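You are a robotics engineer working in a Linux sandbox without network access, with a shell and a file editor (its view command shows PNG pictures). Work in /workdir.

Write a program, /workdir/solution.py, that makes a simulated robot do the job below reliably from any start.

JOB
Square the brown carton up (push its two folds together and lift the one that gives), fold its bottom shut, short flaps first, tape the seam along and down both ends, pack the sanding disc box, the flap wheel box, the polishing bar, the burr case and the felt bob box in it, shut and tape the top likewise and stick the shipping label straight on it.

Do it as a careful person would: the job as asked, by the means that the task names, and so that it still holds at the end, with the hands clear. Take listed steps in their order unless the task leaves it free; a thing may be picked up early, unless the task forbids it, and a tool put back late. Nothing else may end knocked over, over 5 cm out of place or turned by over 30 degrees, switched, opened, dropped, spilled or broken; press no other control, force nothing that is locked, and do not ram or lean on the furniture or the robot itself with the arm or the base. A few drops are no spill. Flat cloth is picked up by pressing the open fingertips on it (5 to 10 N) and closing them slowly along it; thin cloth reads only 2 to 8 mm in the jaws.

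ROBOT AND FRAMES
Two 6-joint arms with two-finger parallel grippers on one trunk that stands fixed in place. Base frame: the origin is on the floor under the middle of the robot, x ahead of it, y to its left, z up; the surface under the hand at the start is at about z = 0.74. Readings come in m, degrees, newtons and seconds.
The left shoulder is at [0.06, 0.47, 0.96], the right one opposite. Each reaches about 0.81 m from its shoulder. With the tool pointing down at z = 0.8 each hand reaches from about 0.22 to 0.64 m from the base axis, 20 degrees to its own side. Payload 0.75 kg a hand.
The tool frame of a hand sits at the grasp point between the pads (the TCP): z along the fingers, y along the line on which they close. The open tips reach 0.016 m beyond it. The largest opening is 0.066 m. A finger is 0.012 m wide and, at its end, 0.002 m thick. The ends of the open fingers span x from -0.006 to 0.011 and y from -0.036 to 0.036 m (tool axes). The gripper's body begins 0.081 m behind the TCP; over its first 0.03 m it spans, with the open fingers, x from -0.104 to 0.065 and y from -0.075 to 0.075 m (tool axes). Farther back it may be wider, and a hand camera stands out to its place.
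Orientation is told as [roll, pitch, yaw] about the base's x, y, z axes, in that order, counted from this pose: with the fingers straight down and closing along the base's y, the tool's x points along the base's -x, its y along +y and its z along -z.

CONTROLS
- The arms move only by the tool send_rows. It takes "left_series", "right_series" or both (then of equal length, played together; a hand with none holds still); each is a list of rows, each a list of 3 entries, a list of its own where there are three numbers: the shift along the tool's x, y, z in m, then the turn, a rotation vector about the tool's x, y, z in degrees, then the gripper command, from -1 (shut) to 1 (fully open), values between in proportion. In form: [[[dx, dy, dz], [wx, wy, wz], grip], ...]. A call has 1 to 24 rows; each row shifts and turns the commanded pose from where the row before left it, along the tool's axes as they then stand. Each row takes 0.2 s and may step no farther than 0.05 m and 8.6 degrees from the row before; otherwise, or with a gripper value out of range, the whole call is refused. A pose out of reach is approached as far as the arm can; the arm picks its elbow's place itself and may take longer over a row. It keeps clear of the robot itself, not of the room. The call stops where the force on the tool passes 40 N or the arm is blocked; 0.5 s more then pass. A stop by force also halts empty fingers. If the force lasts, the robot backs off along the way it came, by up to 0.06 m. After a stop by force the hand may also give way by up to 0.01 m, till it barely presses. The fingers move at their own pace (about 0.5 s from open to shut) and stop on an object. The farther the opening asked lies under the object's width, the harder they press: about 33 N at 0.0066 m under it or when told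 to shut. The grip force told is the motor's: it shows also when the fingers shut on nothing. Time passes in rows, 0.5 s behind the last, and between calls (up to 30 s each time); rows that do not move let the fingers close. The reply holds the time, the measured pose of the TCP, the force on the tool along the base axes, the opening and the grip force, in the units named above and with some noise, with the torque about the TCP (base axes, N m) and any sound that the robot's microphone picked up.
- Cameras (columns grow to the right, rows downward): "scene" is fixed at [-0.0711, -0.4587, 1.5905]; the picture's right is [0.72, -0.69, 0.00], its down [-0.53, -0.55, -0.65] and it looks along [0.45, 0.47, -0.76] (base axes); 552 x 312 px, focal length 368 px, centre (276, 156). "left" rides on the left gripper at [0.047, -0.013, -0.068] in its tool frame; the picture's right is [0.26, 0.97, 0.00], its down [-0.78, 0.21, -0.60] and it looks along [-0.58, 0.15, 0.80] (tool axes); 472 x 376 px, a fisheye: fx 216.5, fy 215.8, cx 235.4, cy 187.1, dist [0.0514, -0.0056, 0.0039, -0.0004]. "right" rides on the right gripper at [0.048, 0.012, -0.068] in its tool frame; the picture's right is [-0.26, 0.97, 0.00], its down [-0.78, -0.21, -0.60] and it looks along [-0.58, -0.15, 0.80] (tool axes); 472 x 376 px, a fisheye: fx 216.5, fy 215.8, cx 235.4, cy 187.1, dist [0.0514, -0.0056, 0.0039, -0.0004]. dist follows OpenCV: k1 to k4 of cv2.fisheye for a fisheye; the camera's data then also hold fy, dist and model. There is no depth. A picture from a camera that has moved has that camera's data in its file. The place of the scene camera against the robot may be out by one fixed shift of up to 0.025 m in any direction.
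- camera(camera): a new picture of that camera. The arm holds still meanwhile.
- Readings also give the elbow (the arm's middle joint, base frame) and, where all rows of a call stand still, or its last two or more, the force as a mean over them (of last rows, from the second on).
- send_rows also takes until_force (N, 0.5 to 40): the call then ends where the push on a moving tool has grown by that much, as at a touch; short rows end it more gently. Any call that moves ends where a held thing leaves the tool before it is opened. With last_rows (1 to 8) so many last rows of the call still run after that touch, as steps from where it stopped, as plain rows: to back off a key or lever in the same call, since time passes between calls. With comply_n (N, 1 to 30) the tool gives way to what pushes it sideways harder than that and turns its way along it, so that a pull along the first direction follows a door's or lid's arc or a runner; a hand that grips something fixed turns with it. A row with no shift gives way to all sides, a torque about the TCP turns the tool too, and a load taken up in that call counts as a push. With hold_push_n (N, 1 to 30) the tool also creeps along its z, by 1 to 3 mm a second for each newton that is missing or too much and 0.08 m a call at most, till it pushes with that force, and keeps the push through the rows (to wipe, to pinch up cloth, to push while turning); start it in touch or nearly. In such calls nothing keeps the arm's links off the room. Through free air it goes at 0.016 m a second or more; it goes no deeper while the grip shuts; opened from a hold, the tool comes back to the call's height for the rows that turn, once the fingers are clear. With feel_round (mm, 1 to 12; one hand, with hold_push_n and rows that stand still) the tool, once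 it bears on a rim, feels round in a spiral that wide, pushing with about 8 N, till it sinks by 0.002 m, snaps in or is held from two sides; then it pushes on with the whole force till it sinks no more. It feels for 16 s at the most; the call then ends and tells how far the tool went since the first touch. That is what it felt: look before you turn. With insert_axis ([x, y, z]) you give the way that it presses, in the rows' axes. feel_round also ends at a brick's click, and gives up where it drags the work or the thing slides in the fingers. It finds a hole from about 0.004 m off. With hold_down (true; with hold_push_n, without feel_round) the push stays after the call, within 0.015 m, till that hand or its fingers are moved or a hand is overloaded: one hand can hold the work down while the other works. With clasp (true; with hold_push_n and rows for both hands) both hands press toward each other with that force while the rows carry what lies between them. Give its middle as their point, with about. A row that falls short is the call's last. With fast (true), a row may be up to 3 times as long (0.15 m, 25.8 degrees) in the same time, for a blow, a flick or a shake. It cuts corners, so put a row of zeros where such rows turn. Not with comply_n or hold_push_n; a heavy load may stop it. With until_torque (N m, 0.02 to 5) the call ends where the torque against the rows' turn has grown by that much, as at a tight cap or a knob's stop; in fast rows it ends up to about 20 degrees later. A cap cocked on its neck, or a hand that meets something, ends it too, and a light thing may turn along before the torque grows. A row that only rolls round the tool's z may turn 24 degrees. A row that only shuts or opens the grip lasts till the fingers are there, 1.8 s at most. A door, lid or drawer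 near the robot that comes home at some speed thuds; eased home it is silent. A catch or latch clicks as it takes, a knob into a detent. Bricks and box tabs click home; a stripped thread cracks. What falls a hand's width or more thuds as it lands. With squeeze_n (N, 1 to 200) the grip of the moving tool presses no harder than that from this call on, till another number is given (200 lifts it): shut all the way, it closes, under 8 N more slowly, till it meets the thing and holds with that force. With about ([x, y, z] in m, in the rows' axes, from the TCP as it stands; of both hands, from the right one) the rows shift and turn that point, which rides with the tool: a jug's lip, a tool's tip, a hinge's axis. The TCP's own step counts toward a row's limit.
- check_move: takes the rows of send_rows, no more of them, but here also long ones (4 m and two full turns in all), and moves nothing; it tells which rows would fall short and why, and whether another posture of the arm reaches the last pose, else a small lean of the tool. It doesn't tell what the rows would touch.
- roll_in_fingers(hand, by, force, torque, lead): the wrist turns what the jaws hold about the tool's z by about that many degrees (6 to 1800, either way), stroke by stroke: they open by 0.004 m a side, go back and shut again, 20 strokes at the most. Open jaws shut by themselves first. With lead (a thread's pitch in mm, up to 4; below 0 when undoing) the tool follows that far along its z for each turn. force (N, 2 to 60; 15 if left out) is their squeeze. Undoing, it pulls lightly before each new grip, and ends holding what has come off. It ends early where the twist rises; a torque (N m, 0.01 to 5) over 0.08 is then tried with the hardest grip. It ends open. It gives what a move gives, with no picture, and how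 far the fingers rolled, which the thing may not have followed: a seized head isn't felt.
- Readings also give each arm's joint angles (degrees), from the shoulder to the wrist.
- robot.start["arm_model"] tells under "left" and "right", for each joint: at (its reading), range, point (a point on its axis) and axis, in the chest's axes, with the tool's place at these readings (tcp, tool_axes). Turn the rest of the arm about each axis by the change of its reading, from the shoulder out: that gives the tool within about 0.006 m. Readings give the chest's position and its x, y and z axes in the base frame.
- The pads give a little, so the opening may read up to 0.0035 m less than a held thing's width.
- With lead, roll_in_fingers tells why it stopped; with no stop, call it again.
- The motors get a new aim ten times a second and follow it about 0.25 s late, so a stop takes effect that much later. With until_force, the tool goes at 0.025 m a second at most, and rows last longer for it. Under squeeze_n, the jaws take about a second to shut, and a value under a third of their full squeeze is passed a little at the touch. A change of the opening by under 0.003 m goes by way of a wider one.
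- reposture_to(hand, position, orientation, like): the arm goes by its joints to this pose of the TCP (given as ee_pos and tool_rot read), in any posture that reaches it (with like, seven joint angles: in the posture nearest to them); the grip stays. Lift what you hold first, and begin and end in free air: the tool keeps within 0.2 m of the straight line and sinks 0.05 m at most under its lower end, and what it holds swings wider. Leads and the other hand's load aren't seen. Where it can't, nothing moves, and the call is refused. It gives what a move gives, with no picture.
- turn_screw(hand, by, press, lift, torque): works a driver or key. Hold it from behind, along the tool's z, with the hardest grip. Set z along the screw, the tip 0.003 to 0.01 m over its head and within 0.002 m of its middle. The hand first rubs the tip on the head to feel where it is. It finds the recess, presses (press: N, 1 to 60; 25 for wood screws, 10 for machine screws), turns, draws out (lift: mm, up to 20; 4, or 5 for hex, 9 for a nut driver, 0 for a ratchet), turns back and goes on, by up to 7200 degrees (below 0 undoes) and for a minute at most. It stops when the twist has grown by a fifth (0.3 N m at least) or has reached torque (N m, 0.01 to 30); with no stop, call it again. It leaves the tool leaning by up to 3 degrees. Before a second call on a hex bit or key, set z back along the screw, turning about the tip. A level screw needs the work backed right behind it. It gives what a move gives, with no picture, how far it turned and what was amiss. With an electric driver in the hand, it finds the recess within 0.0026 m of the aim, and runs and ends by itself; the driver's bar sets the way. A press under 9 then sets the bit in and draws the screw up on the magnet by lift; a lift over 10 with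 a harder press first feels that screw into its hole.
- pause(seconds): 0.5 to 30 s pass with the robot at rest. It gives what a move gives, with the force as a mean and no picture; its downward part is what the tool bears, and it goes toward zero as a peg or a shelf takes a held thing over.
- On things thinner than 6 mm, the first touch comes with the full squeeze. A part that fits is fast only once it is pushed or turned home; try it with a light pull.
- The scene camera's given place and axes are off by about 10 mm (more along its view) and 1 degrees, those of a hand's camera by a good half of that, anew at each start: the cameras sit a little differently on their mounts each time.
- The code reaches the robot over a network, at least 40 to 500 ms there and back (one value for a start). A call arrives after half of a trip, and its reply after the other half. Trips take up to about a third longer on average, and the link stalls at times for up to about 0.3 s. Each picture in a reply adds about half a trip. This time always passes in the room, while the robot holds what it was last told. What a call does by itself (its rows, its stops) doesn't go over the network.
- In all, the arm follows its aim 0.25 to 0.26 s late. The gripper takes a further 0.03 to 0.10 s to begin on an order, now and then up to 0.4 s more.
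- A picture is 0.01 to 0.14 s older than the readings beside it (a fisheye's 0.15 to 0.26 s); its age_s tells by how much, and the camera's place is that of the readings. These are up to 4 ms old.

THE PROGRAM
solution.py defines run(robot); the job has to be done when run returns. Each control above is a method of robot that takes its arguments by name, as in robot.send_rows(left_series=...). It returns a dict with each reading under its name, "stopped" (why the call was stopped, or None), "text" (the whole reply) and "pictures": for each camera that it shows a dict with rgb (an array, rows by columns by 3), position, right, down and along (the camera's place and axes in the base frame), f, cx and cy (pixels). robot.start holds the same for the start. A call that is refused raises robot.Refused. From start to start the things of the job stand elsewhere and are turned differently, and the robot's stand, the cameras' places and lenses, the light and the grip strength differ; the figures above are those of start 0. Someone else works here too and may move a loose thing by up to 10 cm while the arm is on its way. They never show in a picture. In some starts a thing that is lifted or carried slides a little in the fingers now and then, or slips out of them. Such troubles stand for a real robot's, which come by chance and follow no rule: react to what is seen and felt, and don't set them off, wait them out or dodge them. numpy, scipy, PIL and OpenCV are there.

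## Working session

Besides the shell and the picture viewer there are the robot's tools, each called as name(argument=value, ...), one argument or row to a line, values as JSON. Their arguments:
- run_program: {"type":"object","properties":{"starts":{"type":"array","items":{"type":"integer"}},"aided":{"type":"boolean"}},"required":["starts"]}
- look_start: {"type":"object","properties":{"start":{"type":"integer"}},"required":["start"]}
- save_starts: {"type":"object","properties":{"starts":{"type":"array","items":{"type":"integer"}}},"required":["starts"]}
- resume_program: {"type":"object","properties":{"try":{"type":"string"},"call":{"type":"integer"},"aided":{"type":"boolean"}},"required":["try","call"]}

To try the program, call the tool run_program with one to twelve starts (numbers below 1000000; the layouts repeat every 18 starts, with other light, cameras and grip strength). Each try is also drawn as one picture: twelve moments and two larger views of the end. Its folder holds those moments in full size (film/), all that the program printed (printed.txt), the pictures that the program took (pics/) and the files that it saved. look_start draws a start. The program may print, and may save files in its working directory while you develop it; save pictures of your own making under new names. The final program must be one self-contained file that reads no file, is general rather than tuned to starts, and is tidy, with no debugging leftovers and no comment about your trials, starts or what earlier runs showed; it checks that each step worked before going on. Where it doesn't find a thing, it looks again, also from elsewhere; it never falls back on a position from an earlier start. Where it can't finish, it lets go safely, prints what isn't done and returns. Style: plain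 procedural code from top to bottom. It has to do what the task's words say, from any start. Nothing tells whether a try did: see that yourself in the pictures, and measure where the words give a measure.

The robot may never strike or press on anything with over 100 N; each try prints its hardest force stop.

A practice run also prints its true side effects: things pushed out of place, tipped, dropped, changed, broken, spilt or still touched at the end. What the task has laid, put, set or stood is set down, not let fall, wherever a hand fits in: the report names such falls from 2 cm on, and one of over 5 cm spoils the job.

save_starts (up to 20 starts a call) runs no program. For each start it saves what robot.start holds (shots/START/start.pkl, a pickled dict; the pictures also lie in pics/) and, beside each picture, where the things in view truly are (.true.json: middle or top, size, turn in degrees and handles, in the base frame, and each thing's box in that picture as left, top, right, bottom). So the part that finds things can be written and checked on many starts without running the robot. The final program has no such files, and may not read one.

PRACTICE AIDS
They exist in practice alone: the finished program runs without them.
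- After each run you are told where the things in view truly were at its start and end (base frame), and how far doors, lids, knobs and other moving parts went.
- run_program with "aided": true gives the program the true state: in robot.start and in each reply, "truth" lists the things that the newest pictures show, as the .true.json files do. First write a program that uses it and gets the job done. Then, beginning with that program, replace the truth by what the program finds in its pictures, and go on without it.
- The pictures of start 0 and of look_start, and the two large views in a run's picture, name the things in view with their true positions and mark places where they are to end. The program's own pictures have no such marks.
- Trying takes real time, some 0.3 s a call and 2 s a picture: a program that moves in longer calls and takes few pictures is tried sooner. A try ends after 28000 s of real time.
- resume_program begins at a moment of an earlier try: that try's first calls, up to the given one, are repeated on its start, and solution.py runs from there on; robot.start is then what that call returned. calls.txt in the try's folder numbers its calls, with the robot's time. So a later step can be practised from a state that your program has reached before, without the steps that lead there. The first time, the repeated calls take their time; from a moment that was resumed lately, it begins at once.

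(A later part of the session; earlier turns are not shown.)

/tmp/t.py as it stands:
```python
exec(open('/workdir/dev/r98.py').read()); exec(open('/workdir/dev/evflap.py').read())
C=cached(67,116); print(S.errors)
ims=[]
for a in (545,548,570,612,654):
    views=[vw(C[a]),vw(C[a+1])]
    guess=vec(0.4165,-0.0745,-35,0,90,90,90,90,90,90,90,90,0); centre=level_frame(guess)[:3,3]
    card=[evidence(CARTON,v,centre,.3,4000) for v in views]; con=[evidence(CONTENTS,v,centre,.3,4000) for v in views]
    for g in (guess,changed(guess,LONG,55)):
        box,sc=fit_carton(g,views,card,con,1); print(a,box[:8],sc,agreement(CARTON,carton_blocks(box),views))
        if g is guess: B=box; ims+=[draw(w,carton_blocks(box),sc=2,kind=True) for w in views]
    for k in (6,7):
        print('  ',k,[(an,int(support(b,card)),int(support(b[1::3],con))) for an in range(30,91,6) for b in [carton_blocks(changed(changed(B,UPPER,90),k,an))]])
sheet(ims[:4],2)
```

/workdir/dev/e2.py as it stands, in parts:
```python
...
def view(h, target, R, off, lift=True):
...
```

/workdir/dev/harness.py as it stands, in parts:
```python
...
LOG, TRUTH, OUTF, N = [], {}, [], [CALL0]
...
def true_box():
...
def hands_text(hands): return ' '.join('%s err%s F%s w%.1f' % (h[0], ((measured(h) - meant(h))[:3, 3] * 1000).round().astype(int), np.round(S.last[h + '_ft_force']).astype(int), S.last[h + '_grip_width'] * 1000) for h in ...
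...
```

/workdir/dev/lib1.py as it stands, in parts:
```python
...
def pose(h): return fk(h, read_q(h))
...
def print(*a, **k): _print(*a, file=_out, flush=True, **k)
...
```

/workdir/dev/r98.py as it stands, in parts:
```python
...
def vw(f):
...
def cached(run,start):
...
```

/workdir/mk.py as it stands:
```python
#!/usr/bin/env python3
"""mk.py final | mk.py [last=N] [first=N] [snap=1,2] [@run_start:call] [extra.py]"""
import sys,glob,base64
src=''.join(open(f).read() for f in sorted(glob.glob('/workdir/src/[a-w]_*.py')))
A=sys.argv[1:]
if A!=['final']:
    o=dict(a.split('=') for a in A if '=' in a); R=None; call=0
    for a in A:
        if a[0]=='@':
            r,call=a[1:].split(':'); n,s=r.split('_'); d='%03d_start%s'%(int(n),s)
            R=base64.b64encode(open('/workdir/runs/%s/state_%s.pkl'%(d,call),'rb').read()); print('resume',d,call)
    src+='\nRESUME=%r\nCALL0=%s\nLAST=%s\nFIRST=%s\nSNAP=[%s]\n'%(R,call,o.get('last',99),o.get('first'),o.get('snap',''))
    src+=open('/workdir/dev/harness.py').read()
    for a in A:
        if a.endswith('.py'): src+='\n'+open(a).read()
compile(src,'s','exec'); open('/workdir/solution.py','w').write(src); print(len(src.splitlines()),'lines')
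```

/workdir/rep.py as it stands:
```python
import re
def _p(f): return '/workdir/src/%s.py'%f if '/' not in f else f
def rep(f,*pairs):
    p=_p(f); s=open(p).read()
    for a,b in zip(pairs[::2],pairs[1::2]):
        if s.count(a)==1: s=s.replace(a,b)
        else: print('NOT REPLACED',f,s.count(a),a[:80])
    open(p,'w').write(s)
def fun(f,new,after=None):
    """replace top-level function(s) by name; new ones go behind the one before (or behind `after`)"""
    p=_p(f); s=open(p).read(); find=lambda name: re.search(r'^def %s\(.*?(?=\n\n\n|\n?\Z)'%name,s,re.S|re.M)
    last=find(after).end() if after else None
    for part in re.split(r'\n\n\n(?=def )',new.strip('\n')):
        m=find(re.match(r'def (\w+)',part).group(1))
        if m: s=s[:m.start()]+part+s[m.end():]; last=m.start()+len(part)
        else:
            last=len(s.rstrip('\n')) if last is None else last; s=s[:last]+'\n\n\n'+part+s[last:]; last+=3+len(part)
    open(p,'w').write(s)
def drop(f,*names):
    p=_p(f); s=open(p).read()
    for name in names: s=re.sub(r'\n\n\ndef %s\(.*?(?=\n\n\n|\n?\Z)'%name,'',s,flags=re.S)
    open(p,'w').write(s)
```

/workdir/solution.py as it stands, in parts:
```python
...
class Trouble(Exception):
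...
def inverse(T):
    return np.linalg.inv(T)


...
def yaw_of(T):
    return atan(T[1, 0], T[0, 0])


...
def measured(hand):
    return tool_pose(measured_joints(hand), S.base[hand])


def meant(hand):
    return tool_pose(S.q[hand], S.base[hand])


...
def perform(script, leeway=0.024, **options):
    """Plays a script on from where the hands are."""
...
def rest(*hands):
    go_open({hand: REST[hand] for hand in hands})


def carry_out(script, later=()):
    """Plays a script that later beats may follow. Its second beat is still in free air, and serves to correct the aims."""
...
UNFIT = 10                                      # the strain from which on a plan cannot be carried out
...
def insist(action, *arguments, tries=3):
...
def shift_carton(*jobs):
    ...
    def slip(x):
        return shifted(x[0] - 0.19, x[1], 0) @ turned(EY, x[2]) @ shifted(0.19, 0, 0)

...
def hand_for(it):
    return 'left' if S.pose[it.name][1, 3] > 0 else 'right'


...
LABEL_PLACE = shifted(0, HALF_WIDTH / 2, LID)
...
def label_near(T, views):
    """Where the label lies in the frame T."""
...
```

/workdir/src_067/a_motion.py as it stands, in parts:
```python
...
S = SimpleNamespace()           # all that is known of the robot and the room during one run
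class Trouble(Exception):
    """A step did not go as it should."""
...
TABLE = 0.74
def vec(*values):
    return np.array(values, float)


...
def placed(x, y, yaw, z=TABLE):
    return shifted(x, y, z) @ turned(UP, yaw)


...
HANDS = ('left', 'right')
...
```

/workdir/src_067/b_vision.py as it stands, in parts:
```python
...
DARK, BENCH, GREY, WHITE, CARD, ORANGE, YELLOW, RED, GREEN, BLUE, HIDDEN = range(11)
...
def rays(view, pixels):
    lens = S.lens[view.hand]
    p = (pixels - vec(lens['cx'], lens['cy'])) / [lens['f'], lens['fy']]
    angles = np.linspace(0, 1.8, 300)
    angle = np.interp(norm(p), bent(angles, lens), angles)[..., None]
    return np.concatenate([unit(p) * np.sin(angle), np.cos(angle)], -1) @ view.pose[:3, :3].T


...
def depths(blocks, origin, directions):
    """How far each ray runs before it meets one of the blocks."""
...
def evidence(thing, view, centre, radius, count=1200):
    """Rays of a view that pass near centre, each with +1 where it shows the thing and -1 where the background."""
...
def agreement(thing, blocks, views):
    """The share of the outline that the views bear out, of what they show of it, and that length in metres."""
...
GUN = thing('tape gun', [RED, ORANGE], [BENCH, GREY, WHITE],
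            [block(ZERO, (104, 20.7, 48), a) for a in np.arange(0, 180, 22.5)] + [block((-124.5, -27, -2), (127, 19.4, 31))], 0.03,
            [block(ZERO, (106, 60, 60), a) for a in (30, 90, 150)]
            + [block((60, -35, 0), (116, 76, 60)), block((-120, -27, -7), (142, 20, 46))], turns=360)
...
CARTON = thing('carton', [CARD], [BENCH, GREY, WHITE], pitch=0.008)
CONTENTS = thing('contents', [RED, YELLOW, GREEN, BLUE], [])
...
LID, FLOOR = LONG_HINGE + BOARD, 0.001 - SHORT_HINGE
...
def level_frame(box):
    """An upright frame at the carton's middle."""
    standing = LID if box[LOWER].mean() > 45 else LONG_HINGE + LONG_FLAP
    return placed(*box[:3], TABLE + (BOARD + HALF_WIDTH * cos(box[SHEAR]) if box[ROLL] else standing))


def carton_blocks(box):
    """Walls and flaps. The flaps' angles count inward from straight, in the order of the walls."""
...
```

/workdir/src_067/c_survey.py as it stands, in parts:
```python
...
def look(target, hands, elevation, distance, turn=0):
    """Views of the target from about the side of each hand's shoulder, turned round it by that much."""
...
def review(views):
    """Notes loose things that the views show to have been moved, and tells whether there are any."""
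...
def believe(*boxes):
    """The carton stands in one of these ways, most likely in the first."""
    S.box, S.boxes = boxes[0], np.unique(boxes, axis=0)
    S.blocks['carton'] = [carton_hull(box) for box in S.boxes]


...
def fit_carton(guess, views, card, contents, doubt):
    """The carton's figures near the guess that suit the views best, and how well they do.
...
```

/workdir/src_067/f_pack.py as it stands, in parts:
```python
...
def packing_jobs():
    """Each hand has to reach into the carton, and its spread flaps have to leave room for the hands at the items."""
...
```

View /workdir/view/a.png

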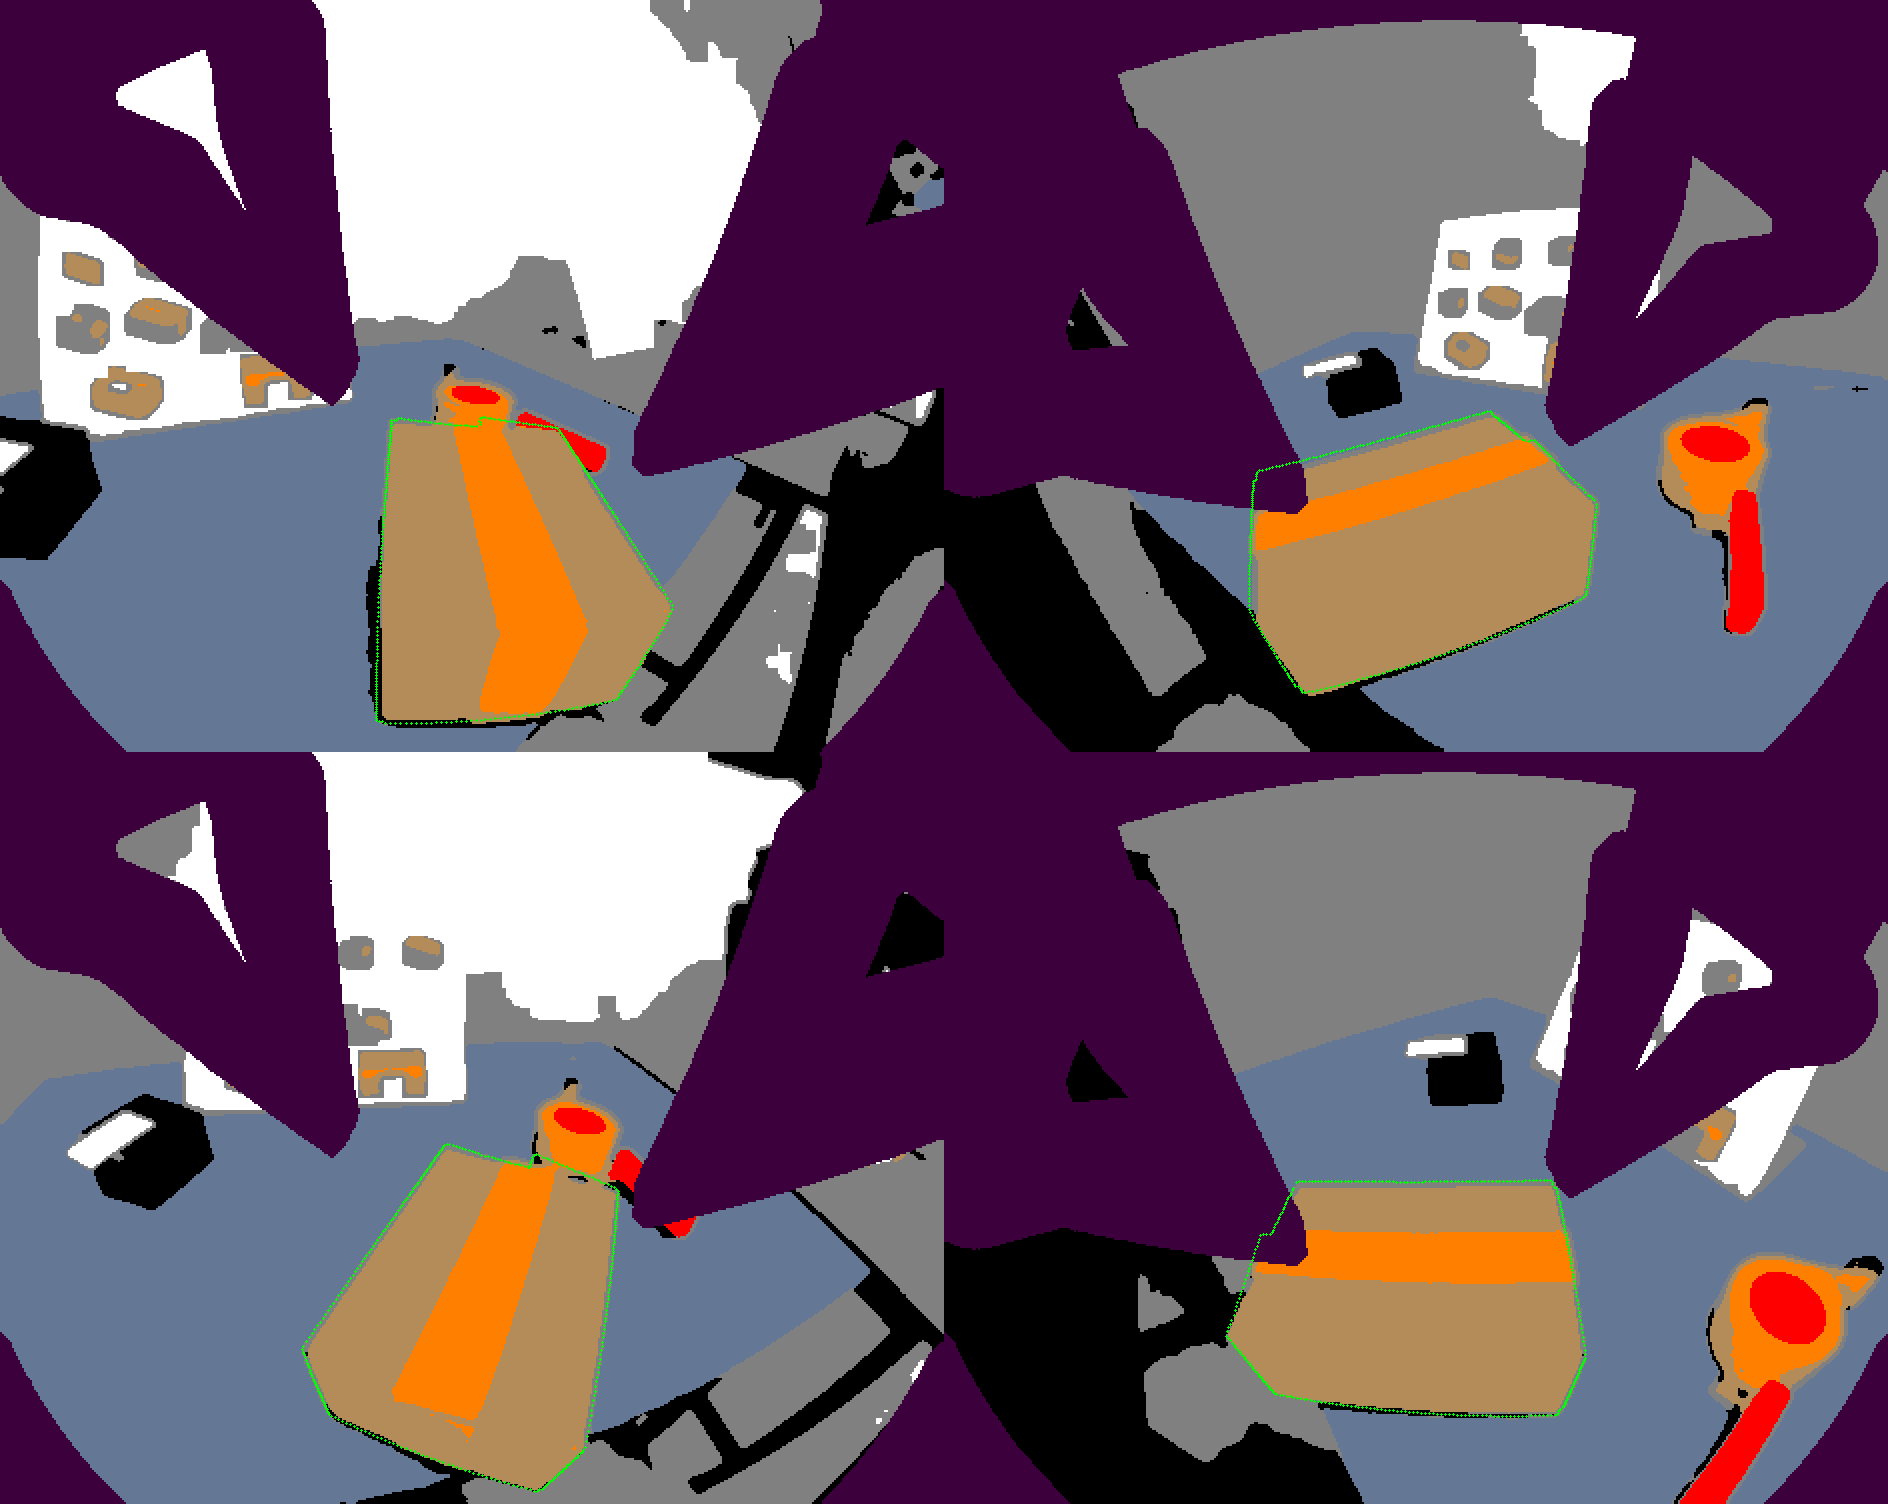

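```bash
cd /workdir && python - <<'EOF'
from rep import *
fun('c_survey','''
def without_gun(view):
    """The view with nothing taken for card where the tape gun lies, as its roll has that colour at the rim and in the shade."""
    kind, card = view.kind.copy(), np.argwhere(view.kind == CARD)
    gun = [(T, half + 0.008) for T, half in S.blocks.get(GUN.name, [])]
    kind[tuple(card[np.isfinite(depths(gun, view.pose[:3, 3], rays(view, card[:, ::-1])))].T)] = HIDDEN
    return SimpleNamespace(**{**vars(view), 'kind': kind})


def see_carton():
    """Finds out how the carton stands now."""
    for turn, elevation, doubt, enough in ((0, 42, 1, 0.85), (25, 55, 1, 0.8), (-25, 55, 2, 0.75), (10, 65, 2, 0.7)):
        centre = level_frame(S.box)[:3, 3]
        S.views = look(centre, HANDS, elevation, 0.34, turn)
        review(S.views)
        views = [without_gun(view) for view in S.views]
        card = [evidence(CARTON, view, centre, 0.2 + 0.1 * doubt, 4000) for view in views]
        contents = [evidence(CONTENTS, view, centre, 0.2 + 0.1 * doubt, 4000) for view in views if S.packed]
        box, _ = max((fit_carton(guess, views, card, contents, doubt) for guess in S.boxes), key=lambda fit: fit[1])
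        share, length = agreement(CARTON, carton_blocks(box), views)
        if share > enough and length > 0.4:
            return believe(box)
        if share > 0.5:
            believe(box, *S.boxes)
    raise Trouble('the carton is not to be made out')
''',after='fit_carton')
EOF
sed -i 's/views=\[vw(C\[a\]),vw(C\[a+1\])\]/views=[without_gun(vw(C[c])) for c in (a,a+1)]/' /tmp/t.py; python /tmp/t.py | cut -c1-200; cat src/f_pack.py; grep -n "^UNFIT" src/*
```

```text
{'left': array([-0.956, -0.24 ,  0.066,  1.93 ,  0.547, -0.239, -0.001,  0.001, -0.003,  0.003,  0.003,  0.006, -0.787,  0.008, -0.021]), 'right': array([-0.897, -0.46 , -0.403,  2.056,  3.581, -2.467
545 [  0.411  -0.069 -37.001  -1.445  90.     90.     91.329  87.307] 948.179983795934 (np.float64(0.8), np.float64(0.928))
545 [  0.411  -0.069 -36.359  -1.172  90.     90.     91.196  86.569] 944.6595900754431 (np.float64(0.7769784172661871), np.float64(0.864))
   6 [(30, 834, 1), (36, 847, 2), (42, 864, 3), (48, 887, 4), (54, 912, 5), (60, 935, 4), (66, 942, 2), (72, 944, 0), (78, 944, 0), (84, 947, 0), (90, 948, 0)]
   7 [(30, 848, 10), (36, 879, 7), (42, 905, 0), (48, 909, 1), (54, 914, 3), (60, 920, 3), (66, 927, 3), (72, 937, 2), (78, 943, 1), (84, 948, 0), (90, 948, 0)]
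548 [  0.412  -0.069 -36.194  -0.15   90.245  90.     92.942  90.   ] 974.4993528071387 (np.float64(0.9067357512953368), np.float64(1.4000000000000001))
548 [  0.412  -0.069 -36.228  -0.105  90.245  90.     92.937  56.46 ] 965.0380859594055 (np.float64(0.883248730964467), np.float64(1.3920000000000001))
   6 [(30, 879, 0), (36, 910, 0), (42, 935, 0), (48, 960, 0), (54, 960, 0), (60, 961, 0), (66, 964, 0), (72, 969, 0), (78, 972, 0), (84, 975, 0), (90, 976, 0)]
   7 [(30, 960, 3), (36, 962, 2), (42, 962, 2), (48, 965, 0), (54, 969, 0), (60, 973, 0), (66, 975, 0), (72, 973, 0), (78, 974, 0), (84, 975, 0), (90, 976, 0)]
570 [  0.411  -0.069 -36.471  -0.292  90.241  90.     93.001  90.   ] 984.4698818575489 (np.float64(0.9637305699481865), np.float64(1.488))
570 [  0.411  -0.069 -36.461  -0.262  90.239  90.     92.992  84.583] 974.7885285490718 (np.float64(0.9489795918367347), np.float64(1.488))
   6 [(30, 897, 0), (36, 920, 0), (42, 946, 0), (48, 969, 0), (54, 968, 0), (60, 970, 0), (66, 973, 0), (72, 981, 0), (78, 981, 0), (84, 984, 0), (90, 985, 0)]
   7 [(30, 965, 4), (36, 965, 3), (42, 969, 3), (48, 973, 2), (54, 977, 2), (60, 980, 0), (66, 981, 0), (72, 984, 0), (78, 983, 0), (84, 985, 0), (90, 985, 0)]
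612 [  0.413  -0.07  -36.063  -0.234  90.245  90.     92.893  90.075] 992.4829710808785 (np.float64(0.9175257731958762), np.float64(1.424))
612 [  0.413  -0.07  -36.106  -0.24   90.246  90.     92.897  56.095] 981.0784206616011 (np.float64(0.8877551020408163), np.float64(1.3920000000000001))
   6 [(30, 882, 0), (36, 911, 0), (42, 944, 0), (48, 978, 0), (54, 977, 0), (60, 978, 0), (66, 981, 0), (72, 988, 0), (78, 987, 0), (84, 991, 0), (90, 993, 0)]
   7 [(30, 975, 2), (36, 976, 2), (42, 975, 2), (48, 988, 0), (54, 988, 0), (60, 988, 0), (66, 990, 0), (72, 991, 0), (78, 991, 0), (84, 992, 0), (90, 993, 0)]
654 [  0.414  -0.072 -36.031  -0.227  90.244  90.     92.488  90.   ] 979.5560679395974 (np.float64(0.9695431472081218), np.float64(1.528))
654 [  0.414  -0.072 -36.035  -0.243  90.244  90.     92.491  90.   ] 969.0532522320316 (np.float64(0.9695431472081218), np.float64(1.528))
   6 [(30, 877, 0), (36, 909, 0), (42, 940, 0), (48, 965, 0), (54, 965, 0), (60, 965, 0), (66, 969, 0), (72, 976, 0), (78, 976, 0), (84, 979, 0), (90, 981, 0)]
   7 [(30, 960, 3), (36, 962, 3), (42, 967, 2), (48, 970, 1), (54, 975, 0), (60, 975, 0), (66, 977, 0), (72, 978, 0), (78, 978, 0), (84, 979, 0), (90, 981, 0)]


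# ---------------------------------------------------------------- packing

def grasp_of(it, crosswise, pitch, along):
    """A way to hold an item: its size as it lies in the fingers, and the tool's pose in its frame."""
    size = it.size[[1, 0, 2]] if crosswise else it.size
    pads = shifted(along, 0, size[2] / 2 - min(0.009, size[2] - 0.016))
    return SimpleNamespace(turn=90 * crosswise, size=size, pads=pads,
                           hold=pads @ pointing(0, 90 - pitch) @ shifted(-0.0025, 0, -0.007))


def picking(it, hand, grasp, turn, roll):
    """Comes down on an item. Under a rolled hand, the item tips to the fingers as they shut."""
    T = S.pose[it.name] @ turned(UP, grasp.turn + turn) @ grasp.pads @ turned(EX, roll) @ inverse(grasp.pads) @ grasp.hold
    wide = min(OPEN, grasp.size[1] + 0.018)
    T = shifted(0, 0, max(0, TABLE + 0.002 - apply(T, grid([0.0025], [-wide / 2, wide / 2], [TIP]))[:, 2].min())) @ T
    back = unit(S.pose[it.name][:3, :3] @ turned(UP, grasp.turn + turn)[:3, :3] @ -grasp.hold[:3, 2] - T[:3, 2])
    return [beat(step, **{hand: act(shifted(back * way) @ T, opening)})
            for way, opening, step in ((0.08, OPEN, 0.03), (0.04, wide, 0.012), (0, wide, 0.008))]


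def placing(slot, hand, grasp, turn, roll, tilt):
    """Sets an item down on its inner edge, with the hand leaning toward the carton's middle."""
    carton, edge = level_frame(S.box), grasp.size / 2 * [np.sign(tilt), -np.sign(slot[1]), -1]
    T = (carton @ shifted(slot + edge) @ turned(EX, np.sign(slot[1]) * roll) @ turned(EY, tilt) @ shifted(-edge)
         @ turned(UP, turn) @ grasp.hold)
    inward, loose = carton[:3, :3] @ (slot * [-0.1, -0.15, 0]), grasp.size[1] + 0.007
    ways = [(inward + 0.19 * UP, 0, 0), (inward + 0.055 * UP, 0, 0.018), (0.04 * UP, 0, 0.007), (ZERO, 0, 0.005),
            (inward + 0.03 * UP, loose, 0.005), (inward + 0.17 * UP, loose, 0.025)]
    return [beat(step, **{hand: act(shifted(way) @ T, opening)}) for way, opening, step in ways]


def hand_for(it):
    return 'left' if S.pose[it.name][1, 3] > 0 else 'right'


def slot_of(it, mirror):
    """Where the item's middle goes in the carton: on the floor, unless another item has come to lie there."""
    foot = np.r_[it.slot * mirror, FLOOR + 0.011] + grid(*[np.linspace(-0.5, 0.5, 7)] * 2, [0]) * it.size
    under = [2 * half[2] for T, half in S.packed.values() if gaps(foot[None], 0, [(T, half)]).min() < -0.009]
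    return np.r_[it.slot * mirror, FLOOR + max(under, default=0) + it.size[2] / 2]


def packing_plan(it, slot):
    """The best grasp on an item, with scripts to pick it up and to set it in its slot."""
    hand, around = hand_for(it), blocks_but(it.name)
    walls = [(T @ shifted(0, 0.02, 0), half + [0, 0.02, 0]) for k, (T, half) in enumerate(carton_blocks(S.box)) if k % 3 < 2]
    within = walls + moved(level_frame(S.box), S.packed.values())
    plan = SimpleNamespace(cost=np.inf)
    for along, crosswise, pitch in itertools.product((0, -0.011, 0.011), range(1 + (it.size[0] < 0.058)), range(-32, 41, 8)):
        grasp = grasp_of(it, crosswise, pitch, along)
        cost, pick = easiest(partial(picking, it, hand, grasp), [(0, 180), (0, -9, 9, -18, 18)], [0, 0.1], around)
        cost += 30 * abs(along) + 30 * grasp.size[1]
        if cost < plan.cost:
            more, place = easiest(partial(placing, slot, hand, grasp), [(0, 180), (15, 21), (0, -12, 12)], [0, 0.02, 0.06], within)
            if cost + more < plan.cost:
                plan = SimpleNamespace(cost=cost + more, grasp=grasp, reaching=pick, placing=place)
    plan.lifting = [beat(0.008, **{hand: act(shifted(0, 0, z) @ plan.reaching[-1].acts[hand].pose)}) for z in (0, 0.02, 0.07)]
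    return plan


def in_carton(it, hand, slot):
    """Looks into the carton, and notes the item as packed if it lies there."""
    carton = level_frame(S.box)
    rest(OTHER[hand])
    view, = look(apply(carton, slot * [0.5, 0.5, 0]), [hand], 80, 0.27)
    others = [kind for kind in range(HIDDEN) if kind not in (*it.colours, DARK, WHITE)]
    origin, directions, votes = evidence(thing(it.name, it.colours, others), view, carton[:3, 3], 0.15, 8000)
    walls = [b for k, b in enumerate(carton_blocks(S.box)) if k % 3 < 2]
    free = depths(walls, origin, directions) > (TABLE + 0.045 - origin[2]) / directions[:, 2]
    proofs = [(origin, directions[free], votes[free])]
    x, lack = best_figures(lambda y: -support(moved(carton @ placed(*y, slot[2]), it.shape), proofs),
                           slot * [1, 1, 0], [-0.095, -0.06, -90], [0.095, 0.06, 90], 25)
    if lack > -25:
        return False
    S.packed[it.name] = placed(*x, slot[2]), it.size / 2
    return True


def packing_jobs():
    """Each hand has to reach into the carton, and its spread flaps have to leave room for the hands at the items."""
    def room(station):
        spread = [(station, vec(HALF_LENGTH + 0.01, HALF_WIDTH + 0.05, 0.1) + 0.02)]
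        return [sum(tightness(gaps(corners[None], 0, spread)[0] / 0.03) - 0.07 for corners in items)]

    items = [corners_of(S.blocks[it.name]) for it in ITEMS if it.name not in S.packed]
    return [room, *(job([beat(**{hand: touch(vec(0, 0, z), pointing(90 + 90 * SIDE[hand], 90))}) for z in (-0.03, 0.15)])
                    for hand in HANDS)]


def pack_item(it, slot):
    if it.name not in S.blocks:
        see_carton()
        if in_carton(it, hand_for(it), slot):
            return
        find(it, hand_for(it))
    shift_carton(*packing_jobs())
    hand = hand_for(it)
    rest(OTHER[hand])
    plan = reach_for(it, hand, lambda: packing_plan(it, slot))
    grip(hand, it, plan.grasp.size[1], 20)
    take_up(hand, it, load_of(apply(inverse(plan.grasp.hold), CORNERS * plan.grasp.size / 2), 1))
    try:
        perform(plan.lifting[1:])
        carry_out(plan.placing[:4])
    except Trouble:
        back_off()
        if S.load[hand].weight:
            carry_out(plan.lifting[::-1])
            let_go(hand, OPEN)
            note_place(it, S.pose[it.name])
        raise
    let_go(hand, plan.grasp.size[1] + 0.007)
    perform(plan.placing[4:])
    if not in_carton(it, hand, slot):
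        raise Trouble('the %s is not in the carton' % it.name)


def pack():
    mirror = min(CORNERS[::2, :2], key=lambda signs: sum(packing_plan(it, slot_of(it, signs)).cost for it in ITEMS))
    for it in ITEMS:
        insist(pack_item, it, slot_of(it, mirror), tries=5)
        see_carton()
src/a_motion.py:449:UNFIT = 10                                      # the strain from which on a plan cannot be carried out
```

View /workdir/view/a.png

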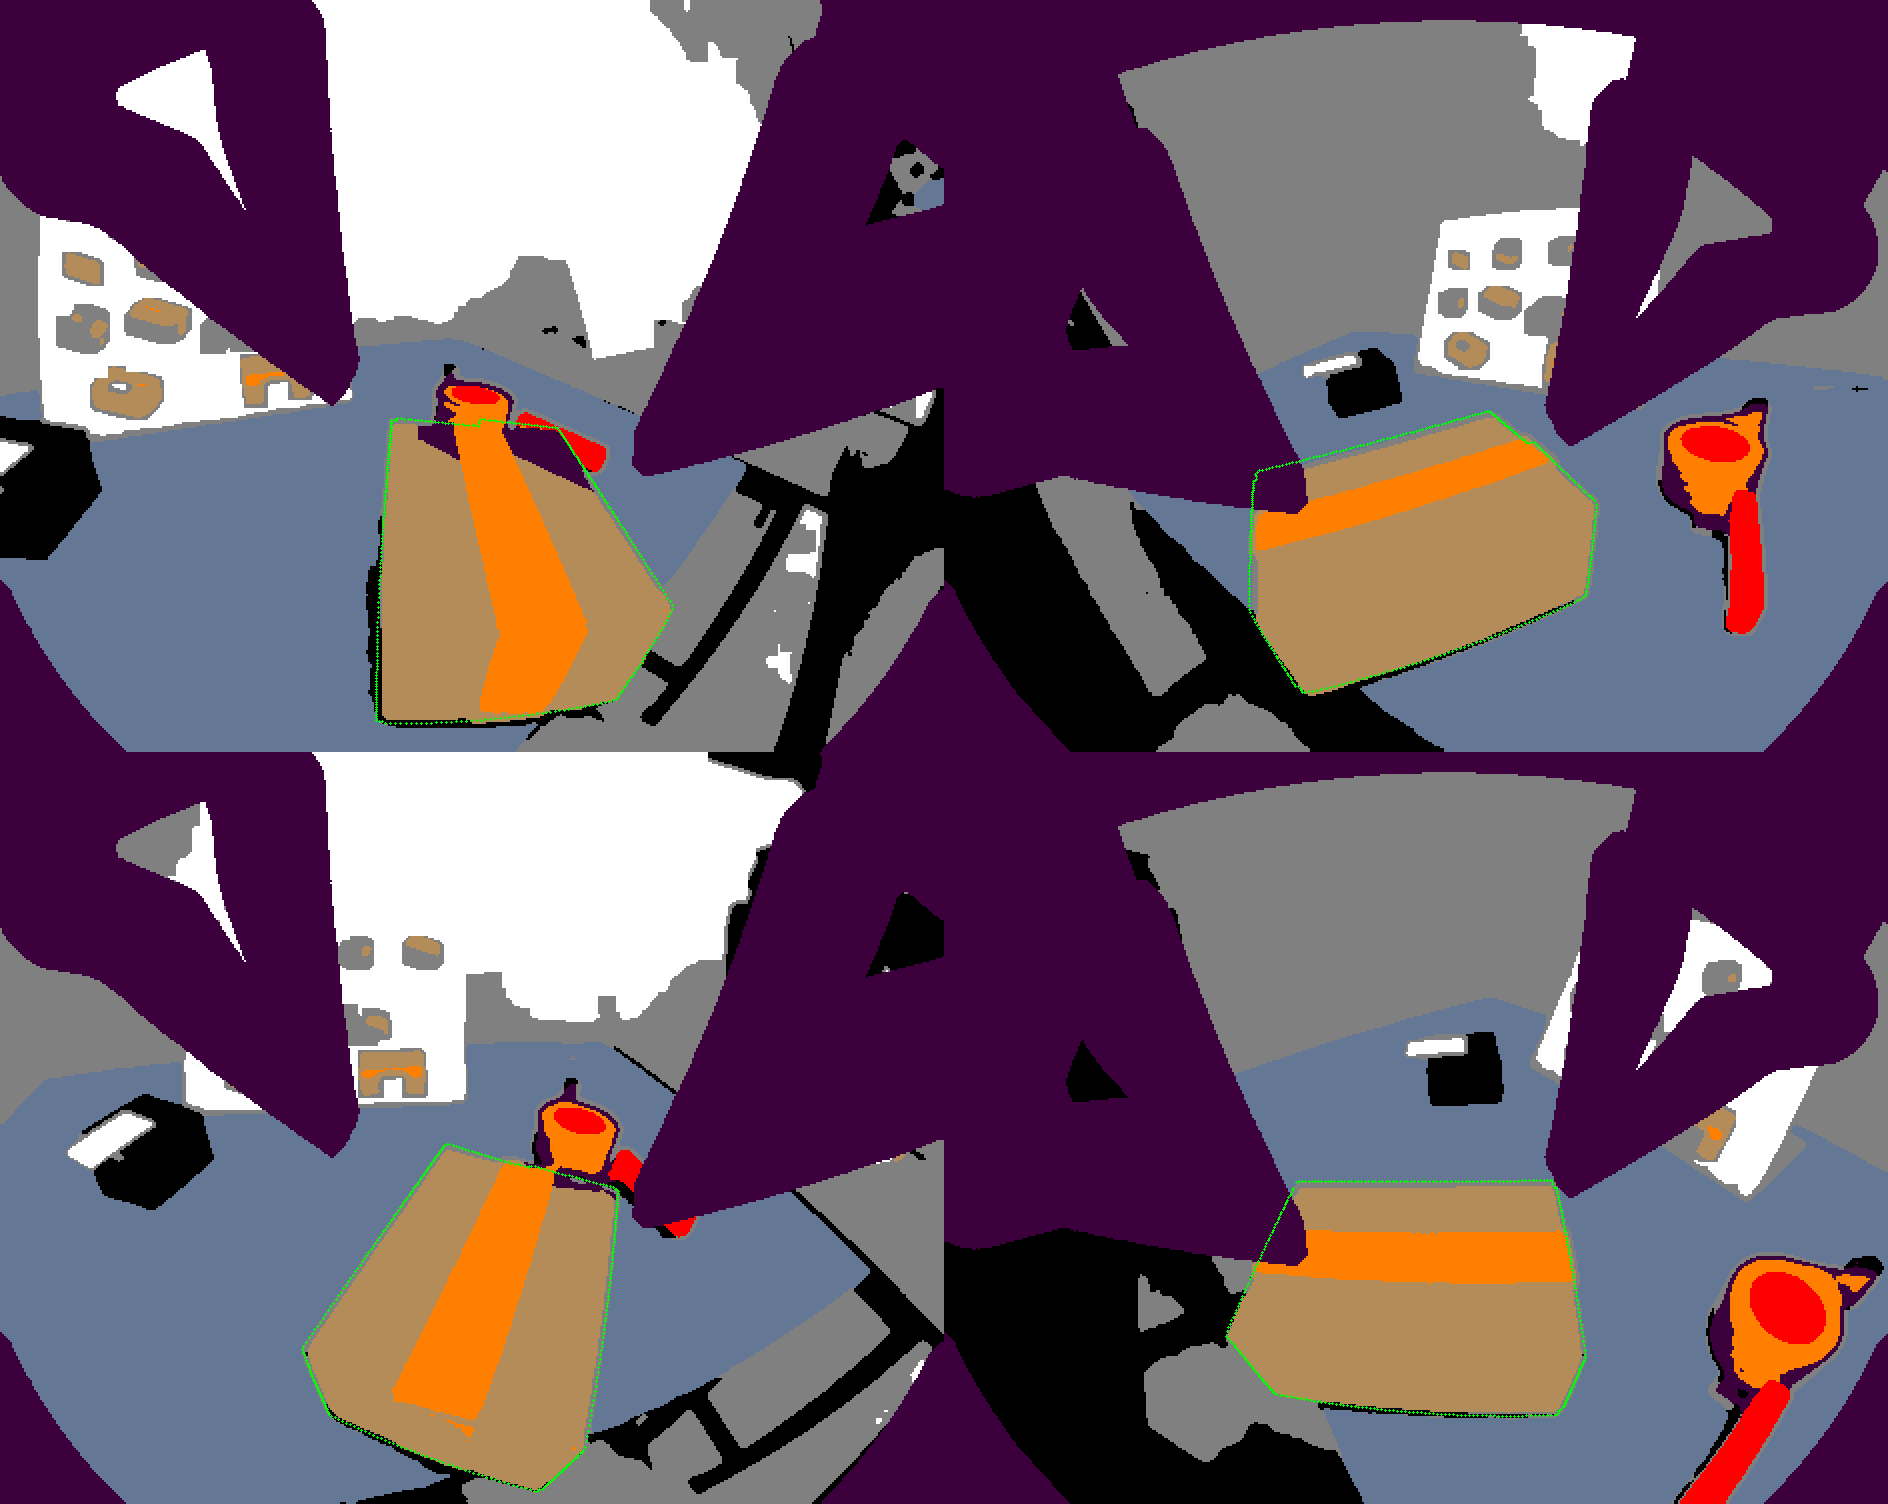

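```bash
cd /workdir && cat > /tmp/t.py <<'EOF'
exec(open('/workdir/dev/r98.py').read()); exec(open('/workdir/dev/evflap.py').read())
C=cached(67,109); print(S.errors,S.edge)
for a in (237,255,268,305,318,377,424,473):
    views=[without_gun(vw(C[c])) for c in (a,a+1)]
    guess=vec(0.39,0,-80 if a<240 else -45,0,0,0,-40,-40,90,90,90,90,0); centre=level_frame(guess)[:3,3]
    card=[evidence(CARTON,v,centre,.4,4000) for v in views]
    box,sc=fit_carton(guess,views,card,[],2); believe(box)
    print(a,box[:8],round(sc),np.round(agreement(CARTON,carton_blocks(box),views),2),[round(min(t(level_frame(box))),1) for t in packing_jobs()])
jobs=packing_jobs()
for yaw in (-90,-70,-50,-35):
    for x in (0.35,0.37,0.39,0.41):
        print(yaw,x,[[round(float(min(t(placed(x,y,yaw,TABLE+LID)))),1) for t in jobs] for y in (-0.02,0,0.02)])
EOF
python /tmp/t.py | sed 's/np.float64//g'; sed -n 449,500p src/a_motion.py
```

```text
26 matches
((1029.3109702321235), array([0, 0, 0, 0, 0, 0, 0, 0, 0, 0, 1, 0, 0, 0, 0, 0, 0, 0, 1, 1, 0, 0, 0, 0, 0, 1]))
{'left': array([-0.19 ,  0.188, -0.273, -2.796, -3.555, -0.514, -0.   , -0.001, -0.   , -0.007,  0.005,  0.003, -0.343, -0.06 , -0.077]), 'right': array([ 0.156,  0.019,  0.095, -3.61 ,  0.511, -3.602,  0.   ,  0.001, -0.002,  0.001,  0.002,  0.005,  0.247,  0.001, -0.131])} 0.31500000000000017
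237 [  0.374  -0.    -86.913  -1.949   7.065   9.326 -43.455 -40.064] 1285 [0.91 1.3 ] [(-0.1), (11.9), (11.2)]
255 [  0.371  -0.002 -51.61   -2.159   4.696   5.028 -43.889 -39.127] 1586 [0.93 1.47] [(-0.0), (11.3), (1.3)]
268 [  0.372   0.    -50.791  -2.008   5.566   4.749 -42.631 -38.944] 1600 [0.95 1.5 ] [(-0.0), (10.7), (2.8)]
305 [  0.373  -0.001 -50.144  -2.022   5.827   4.538 -44.056 -38.999] 1498 [0.9  1.46] [(-0.0), (11.6), (2.5)]
318 [  0.374   0.002 -50.548  -2.241   4.266   4.704 -41.549 -39.51 ] 1536 [0.91 1.48] [(-0.0), (4.2), (11.8)]
377 [  0.374   0.    -51.423  -2.258   4.587   4.665 -43.425 -38.416] 1435 [0.95 1.55] [(-0.0), (11.3), (10.5)]
424 [  0.373   0.    -50.583  -2.466   5.4     2.541 -43.645 -38.638] 1339 [0.97 1.52] [(-0.0), (10.8), (3.5)]
473 [  0.374   0.001 -50.67   -1.621   4.928   0.621 -42.754 -38.158] 1311 [0.95 1.34] [(-0.0), (11.0), (10.6)]
-90 0.35 [[-0.0, 16.9, 0.1], [-0.0, 0.4, 0.4], [-0.1, 0.1, 17.3]]
-90 0.37 [[-0.0, 37.8, 0.2], [-0.0, 2.6, 2.8], [-0.1, 0.2, 38.0]]
-90 0.39 [[-0.0, 46.8, 0.7], [-0.0, 34.4, 34.6], [-0.1, 0.7, 46.6]]
-90 0.41 [[-0.0, 74.4, 19.0], [-0.0, 41.7, 41.8], [-0.1, 18.4, 73.5]]
-70 0.35 [[-0.1, 17.6, 0.1], [-0.1, 0.4, 0.4], [-0.0, 0.1, 16.1]]
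-70 0.37 [[-0.1, 38.0, 0.2], [-0.1, 3.1, 2.2], [-0.0, 0.2, 37.6]]
-70 0.39 [[-0.1, 47.0, 0.7], [-0.1, 34.6, 34.2], [-0.1, 0.8, 46.2]]
-70 0.41 [[-0.1, 75.6, 17.1], [-0.1, 41.9, 41.4], [-0.1, 20.0, 71.8]]
-50 0.35 [[-0.0, 17.6, 0.1], [0.1, 0.4, 0.3], [0.5, 0.1, 14.8]]
-50 0.37 [[-0.0, 38.0, 0.2], [-0.0, 3.1, 1.7], [0.1, 0.2, 37.2]]
-50 0.39 [[-0.1, 47.1, 0.6], [-0.0, 34.6, 33.8], [0.1, 0.8, 45.7]]
-50 0.41 [[-0.1, 75.8, 15.5], [-0.0, 42.0, 40.9], [0.0, 20.7, 70.9]]
-35 0.35 [[-0.1, 17.1, 0.1], [-0.0, 0.4, 0.3], [0.1, 0.1, 13.9]]
-35 0.37 [[-0.0, 37.9, 0.2], [0.0, 2.9, 1.4], [0.3, 0.2, 36.8]]
-35 0.39 [[-0.0, 47.0, 0.5], [0.1, 34.6, 33.4], [1.2, 0.8, 45.3]]
-35 0.41 [[-0.0, 75.4, 14.5], [0.0, 41.9, 40.5], [0.2, 20.1, 70.5]]
UNFIT = 10                                      # the strain from which on a plan cannot be carried out
REST = {hand: shifted(0.32, -0.45 * SIDE[hand], 1.0) @ pointing(0, 90) for hand in HANDS}


def load_of(points=np.zeros((0, 3)), weight=0.0, centre=ZERO, tip=TIP * UP):
    """What a hand carries, in the tool's frame. Pushes act at the tip."""
    return SimpleNamespace(points=points, weight=weight, centre=centre, tip=tip)


def body(hand, Q, opening, load):
    """Points on the fingers, the hand and its load, and balls along the arm, with their radii."""
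    elbow, wrist, R = links(Q, S.base[hand])
    tool = np.vstack([FINGERS, HAND_BODY, load.points, WRIST]) + HAND_LENGTH * UP
    kink = S.base[hand] + 0.3 * (spin(2, Q[:, 0]) @ spin(1, Q[:, 1]))[..., 2]
    arm = wrist[:, None] + (elbow - wrist)[:, None] * np.arange(7)[:, None] / 6
    centres = np.concatenate([wrist[:, None] + tool @ R.transpose(0, 2, 1), arm, kink[:, None]], axis=1)
    centres[:, :len(FINGERS)] += np.sign(FINGERS[:, 1:2]) * (R[:, :, 1].T * opening / 2).T[:, None]
    return centres, np.repeat([0, ARM_RADIUS], [len(tool) - 2, 10])


def gaps(centres, radii, blocks):
    """For each set of balls and each block (pose, half sizes): the gap between them, or a lower bound if it is wide."""
    points, out = centres.reshape(-1, 3).T.copy(), np.full((len(centres), len(blocks)), 0.04)
    low, high = points.min(1) - 0.08, points.max(1) + 0.08
    for k, (T, half) in enumerate(blocks):
        if (np.abs(np.clip(T[:3, 3], low, high) - T[:3, 3]) <= np.abs(T[:3, :3]) @ half).all():
            d = np.abs(T[:3, :3].T @ (points - T[:3, 3:])) - half[:, None]
            distance = np.sqrt(np.square(np.maximum(d, 0)).sum(0)) + np.minimum(d.max(0), 0)
            out[:, k] = (distance.reshape(len(centres), -1) - radii).min(1)
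    return out


def gap_between(left, right):
    (a, ra), (b, rb) = left, right
    squares = (a * a).sum(2)[:, :, None] + (b * b).sum(2)[:, None] - 2 * a @ b.transpose(0, 2, 1)
    return (np.sqrt(np.abs(squares)) - ra[:, None] - rb).min((1, 2)) - 0.01


def blocks_but(*names):
    return ROBOT_PARTS + [block for name, blocks in S.blocks.items() if name not in names for block in blocks]


def strain(traces, blocks, T=np.eye(4), loads=None):
    """How near a traced script, set at T, comes to the joints' limits, the blocks, the table and the other arm."""
    margins, bodies = [], []
    for hand, (poses, _, openings) in traces.items():
        Q, load = postures(hand, T @ poses), (loads or {}).get(hand, load_of())
        bodies.append(body(hand, Q, openings, load))
        if load.weight > 2:
            margins.append((LADEN_REACH - norm(links(Q, ZERO)[1][:, :2]).max()) / 0.03)
        lowest = bodies[-1][0][:, len(FINGERS):len(FINGERS) + len(HAND_BODY), 2].min()
        margins += [*joint_margins(Q), (lowest - TABLE - 0.003) / 0.006, *((gaps(*bodies[-1], blocks).min(0) - 0.002) / 0.012)]
```

```bash
cd /workdir && python - <<'EOF'
from rep import *
rep('f_pack','''    shift_carton(*packing_jobs())
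    hand = hand_for(it)
''','''    room, *reaches = (min(task(level_frame(S.box))) for task in packing_jobs())
    if not S.packed or room > 3 or max(reaches) > 2 * UNFIT:
        shift_carton(*packing_jobs())
    hand = hand_for(it)
''')
EOF
cat > dev/x_label.py <<'EOF'
_sticking=sticking
def sticking(style,slip=None):
    if slip is None: return _sticking(style)
    print('style',style,'slip',slip[:2,3],round(yaw_of(slip),1)); return _sticking(style,slip)
def experiment():
    place = level_frame(S.box) @ LABEL_PLACE
    script=insist(fetch_label, place)
    def tell(k): t=TRUTH['shipping label']; print(k,t['centre'],t['yaw'],t.get('tilt'),t['call']==N[0],true_box()[:32],'hand yaw err',round(yaw_of(measured('left')@inverse(meant('left'))),1),hands_text(['left']))
    carry_out(script[:2],script[2:]); tell(1)
    for k in range(2,8): perform(script[k:k+1]); tell(k)
    perform(script[8:]); tell('end')
    rest('left'); L=label_near(place, look(place[:3, 3], ['right'], 70, 0.22, 0)); print('seen',L[:2,3],yaw_of(L))
EOF
./mk.py @64_88:493 dev/x_label.py
```

```text
resume 064_start88 493
2166 lines
```

resume_program(
  try="064_start88",
  call=493,
  aided=true,
)

```text
start 88: the program ran to its end; ended at 1657 s after 25 calls; force stops 0; side effects: none; picture: runs/069_start88/film.png
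truly, at the start (base frame, m): sanding disc box middle [0.26, 0.32, 0.759], turned 106.0 degrees; brown carton inside top [0.345, 0.1, 0.818], turned -76.0 degrees; flap wheel box middle [0.262, 0.44, 0.758], turned 68.0 degrees; polishing bar middle [0.364, 0.487, 0.753], turned -63.0 degrees; burr case middle [0.24, -0.41, 0.751], turned -150.0 degrees; felt bob box middle [0.439, -0.403, 0.757], turned -22.0 degrees; shipping label middle [0.388, 0.333, 0.815], turned -94.0 degrees; brown carton back bottom flap middle [0.339, -0.057, 0.751], turned to 0.0 degrees (shut 90.0, open 0.0); brown carton front bottom flap middle [0.302, 0.089, 0.742], turned to 0.0 degrees (shut 90.0, open 0.0); brown carton back wall middle [0.422, -0.035, 0.751], turned to 178.0 degrees (shut 90.0, open 0.0); brown carton left bottom flap middle [0.297, 0.124, 0.748], turned to 0.0 degrees (shut 90.0, open 0.0); brown carton left wall middle [0.377, 0.144, 0.748], turned to 2.0 degrees (shut 90.0, open 0.0); brown carton back top flap middle [0.506, -0.014, 0.751], turned to 0.0 degrees (shut 90.0, open 0.0); label feeder middle [0.426, 0.33, 0.777], turned -94.0 degrees; red tape gun middle [0.383, -0.23, 0.769], turned -5.0 degrees; brown carton left top flap middle [0.457, 0.164, 0.748], turned to 0.0 degrees (shut 90.0, open 0.0)
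truly, at the end (base frame, m): brown carton middle [0.457, 0.03, 0.79], turned -33.0 degrees; shipping label middle [0.438, 0.001, 0.84], turned -124.0 degrees; brown carton back top flap middle [0.394, -0.067, 0.838], turned to 90.0 degrees (shut 90.0, open 0.0); brown carton front top flap middle [0.436, -0.002, 0.838], turned to 90.3 degrees (shut 90.0, open 0.0); brown carton left top flap middle [0.353, 0.006, 0.834], turned to 90.0 degrees (shut 90.0, open 0.0); brown carton right top flap middle [0.477, -0.074, 0.834], turned to 90.0 degrees (shut 90.0, open 0.0); brown carton back wall middle [0.373, -0.099, 0.79], turned to 90.0 degrees (shut 90.0, open 0.0); brown carton left wall middle [0.321, 0.026, 0.79], turned to 90.0 degrees (shut 90.0, open 0.0); brown carton right wall middle [0.509, -0.095, 0.79], turned to 90.0 degrees (shut 90.0, open 0.0); label feeder middle [0.426, 0.33, 0.777], turned -94.0 degrees; red tape gun middle [0.379, -0.232, 0.769], turned -5.0 degrees; leaflet middle [0.731, 0.142, 0.873], turned -98.0 degrees
truly, parts that move: brown carton back bottom flap turns from 90 (shut) to 0 (open) degrees: 0 at the start, 0 to 90.3 on the way, 90 at the end; brown carton front bottom flap turns from 90 (shut) to 0 (open) degrees: 0 at the start, 0 to 90.3 on the way, 90 at the end; brown carton back wall turns from 90 (shut) to 0 (open) degrees: 178 at the start, 45 to 178 on the way, 90 at the end; brown carton left bottom flap turns from 90 (shut) to 0 (open) degrees: 0 at the start, 0 to 133.6 on the way, 89.7 at the end; brown carton left wall turns from 90 (shut) to 0 (open) degrees: 2 at the start, 2 to 135 on the way, 90 at the end; brown carton back top flap turns from 90 (shut) to 0 (open) degrees: 0 at the start, -77.4 to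 90.3 on the way, 90 at the end; brown carton left top flap turns from 90 (shut) to 0 (open) degrees: 0 at the start, 0 to 131.1 on the way, 90 at the end; brown carton right top flap turns from 90 (shut) to 0 (open) degrees: 90 at the start, 90 to 90 on the way, 90 at the end
style [28.977 30.692  0.86 ] slip [-0.004 -0.006] 1.0
1 [0.443, -0.003, 0.872] -120.0 38 True (416.5 -33.0 790) yaw -33.2 tilt hand yaw err 0.3 l err[-1 -1  1] F[-1 -1  3] w0.0
2 [0.443, 0.002, 0.853] -120.0 14 True (416.5 -33.0 790) yaw -33.2 tilt hand yaw err -0.2 l err[-1 -1  0] F[ 0 -1  2] w0.0
3 [0.443, 0.002, 0.852] -120.0 14 True (416.5 -33.0 790) yaw -33.2 tilt hand yaw err -0.2 l err[-1 -1  0] F[ 1 -2  2] w0.0
4 [0.442, 0.002, 0.852] -120.0 13 True (416.5 -33.0 790) yaw -33.2 tilt hand yaw err -0.3 l err[-1  0 -1] F[1 0 1] w0.0
5 [0.44, 0.002, 0.847] -124.0 12 True (416.5 -33.0 790)? yaw -33.2 til hand yaw err -0.4 l err[-3  1 -6] F[ 1 -2 -3] w10.0
6 [0.44, 0.002, 0.845] -124.0 11 True (416.5 -33.0 790)? yaw -33.2 til hand yaw err -0.2 l err[ 0  0 -2] F[ 2 -6 -3] w10.0
7 [0.44, 0.002, 0.844] -124.0 10 True (416.5 -33.0 790) yaw -33.2 tilt hand yaw err -0.4 l err[ 2  0 -1] F[ 3 -5 -4] w10.0
end [0.438, 0.001, 0.84] -124.0 0 True (415.0 -34.5 790) yaw -32.7 tilt hand yaw err -0.2 l err[-1  3  1] F[-1 -1 -2] w10.0
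seen [-0.003  0.002] 0.6960509690178883
ok
```

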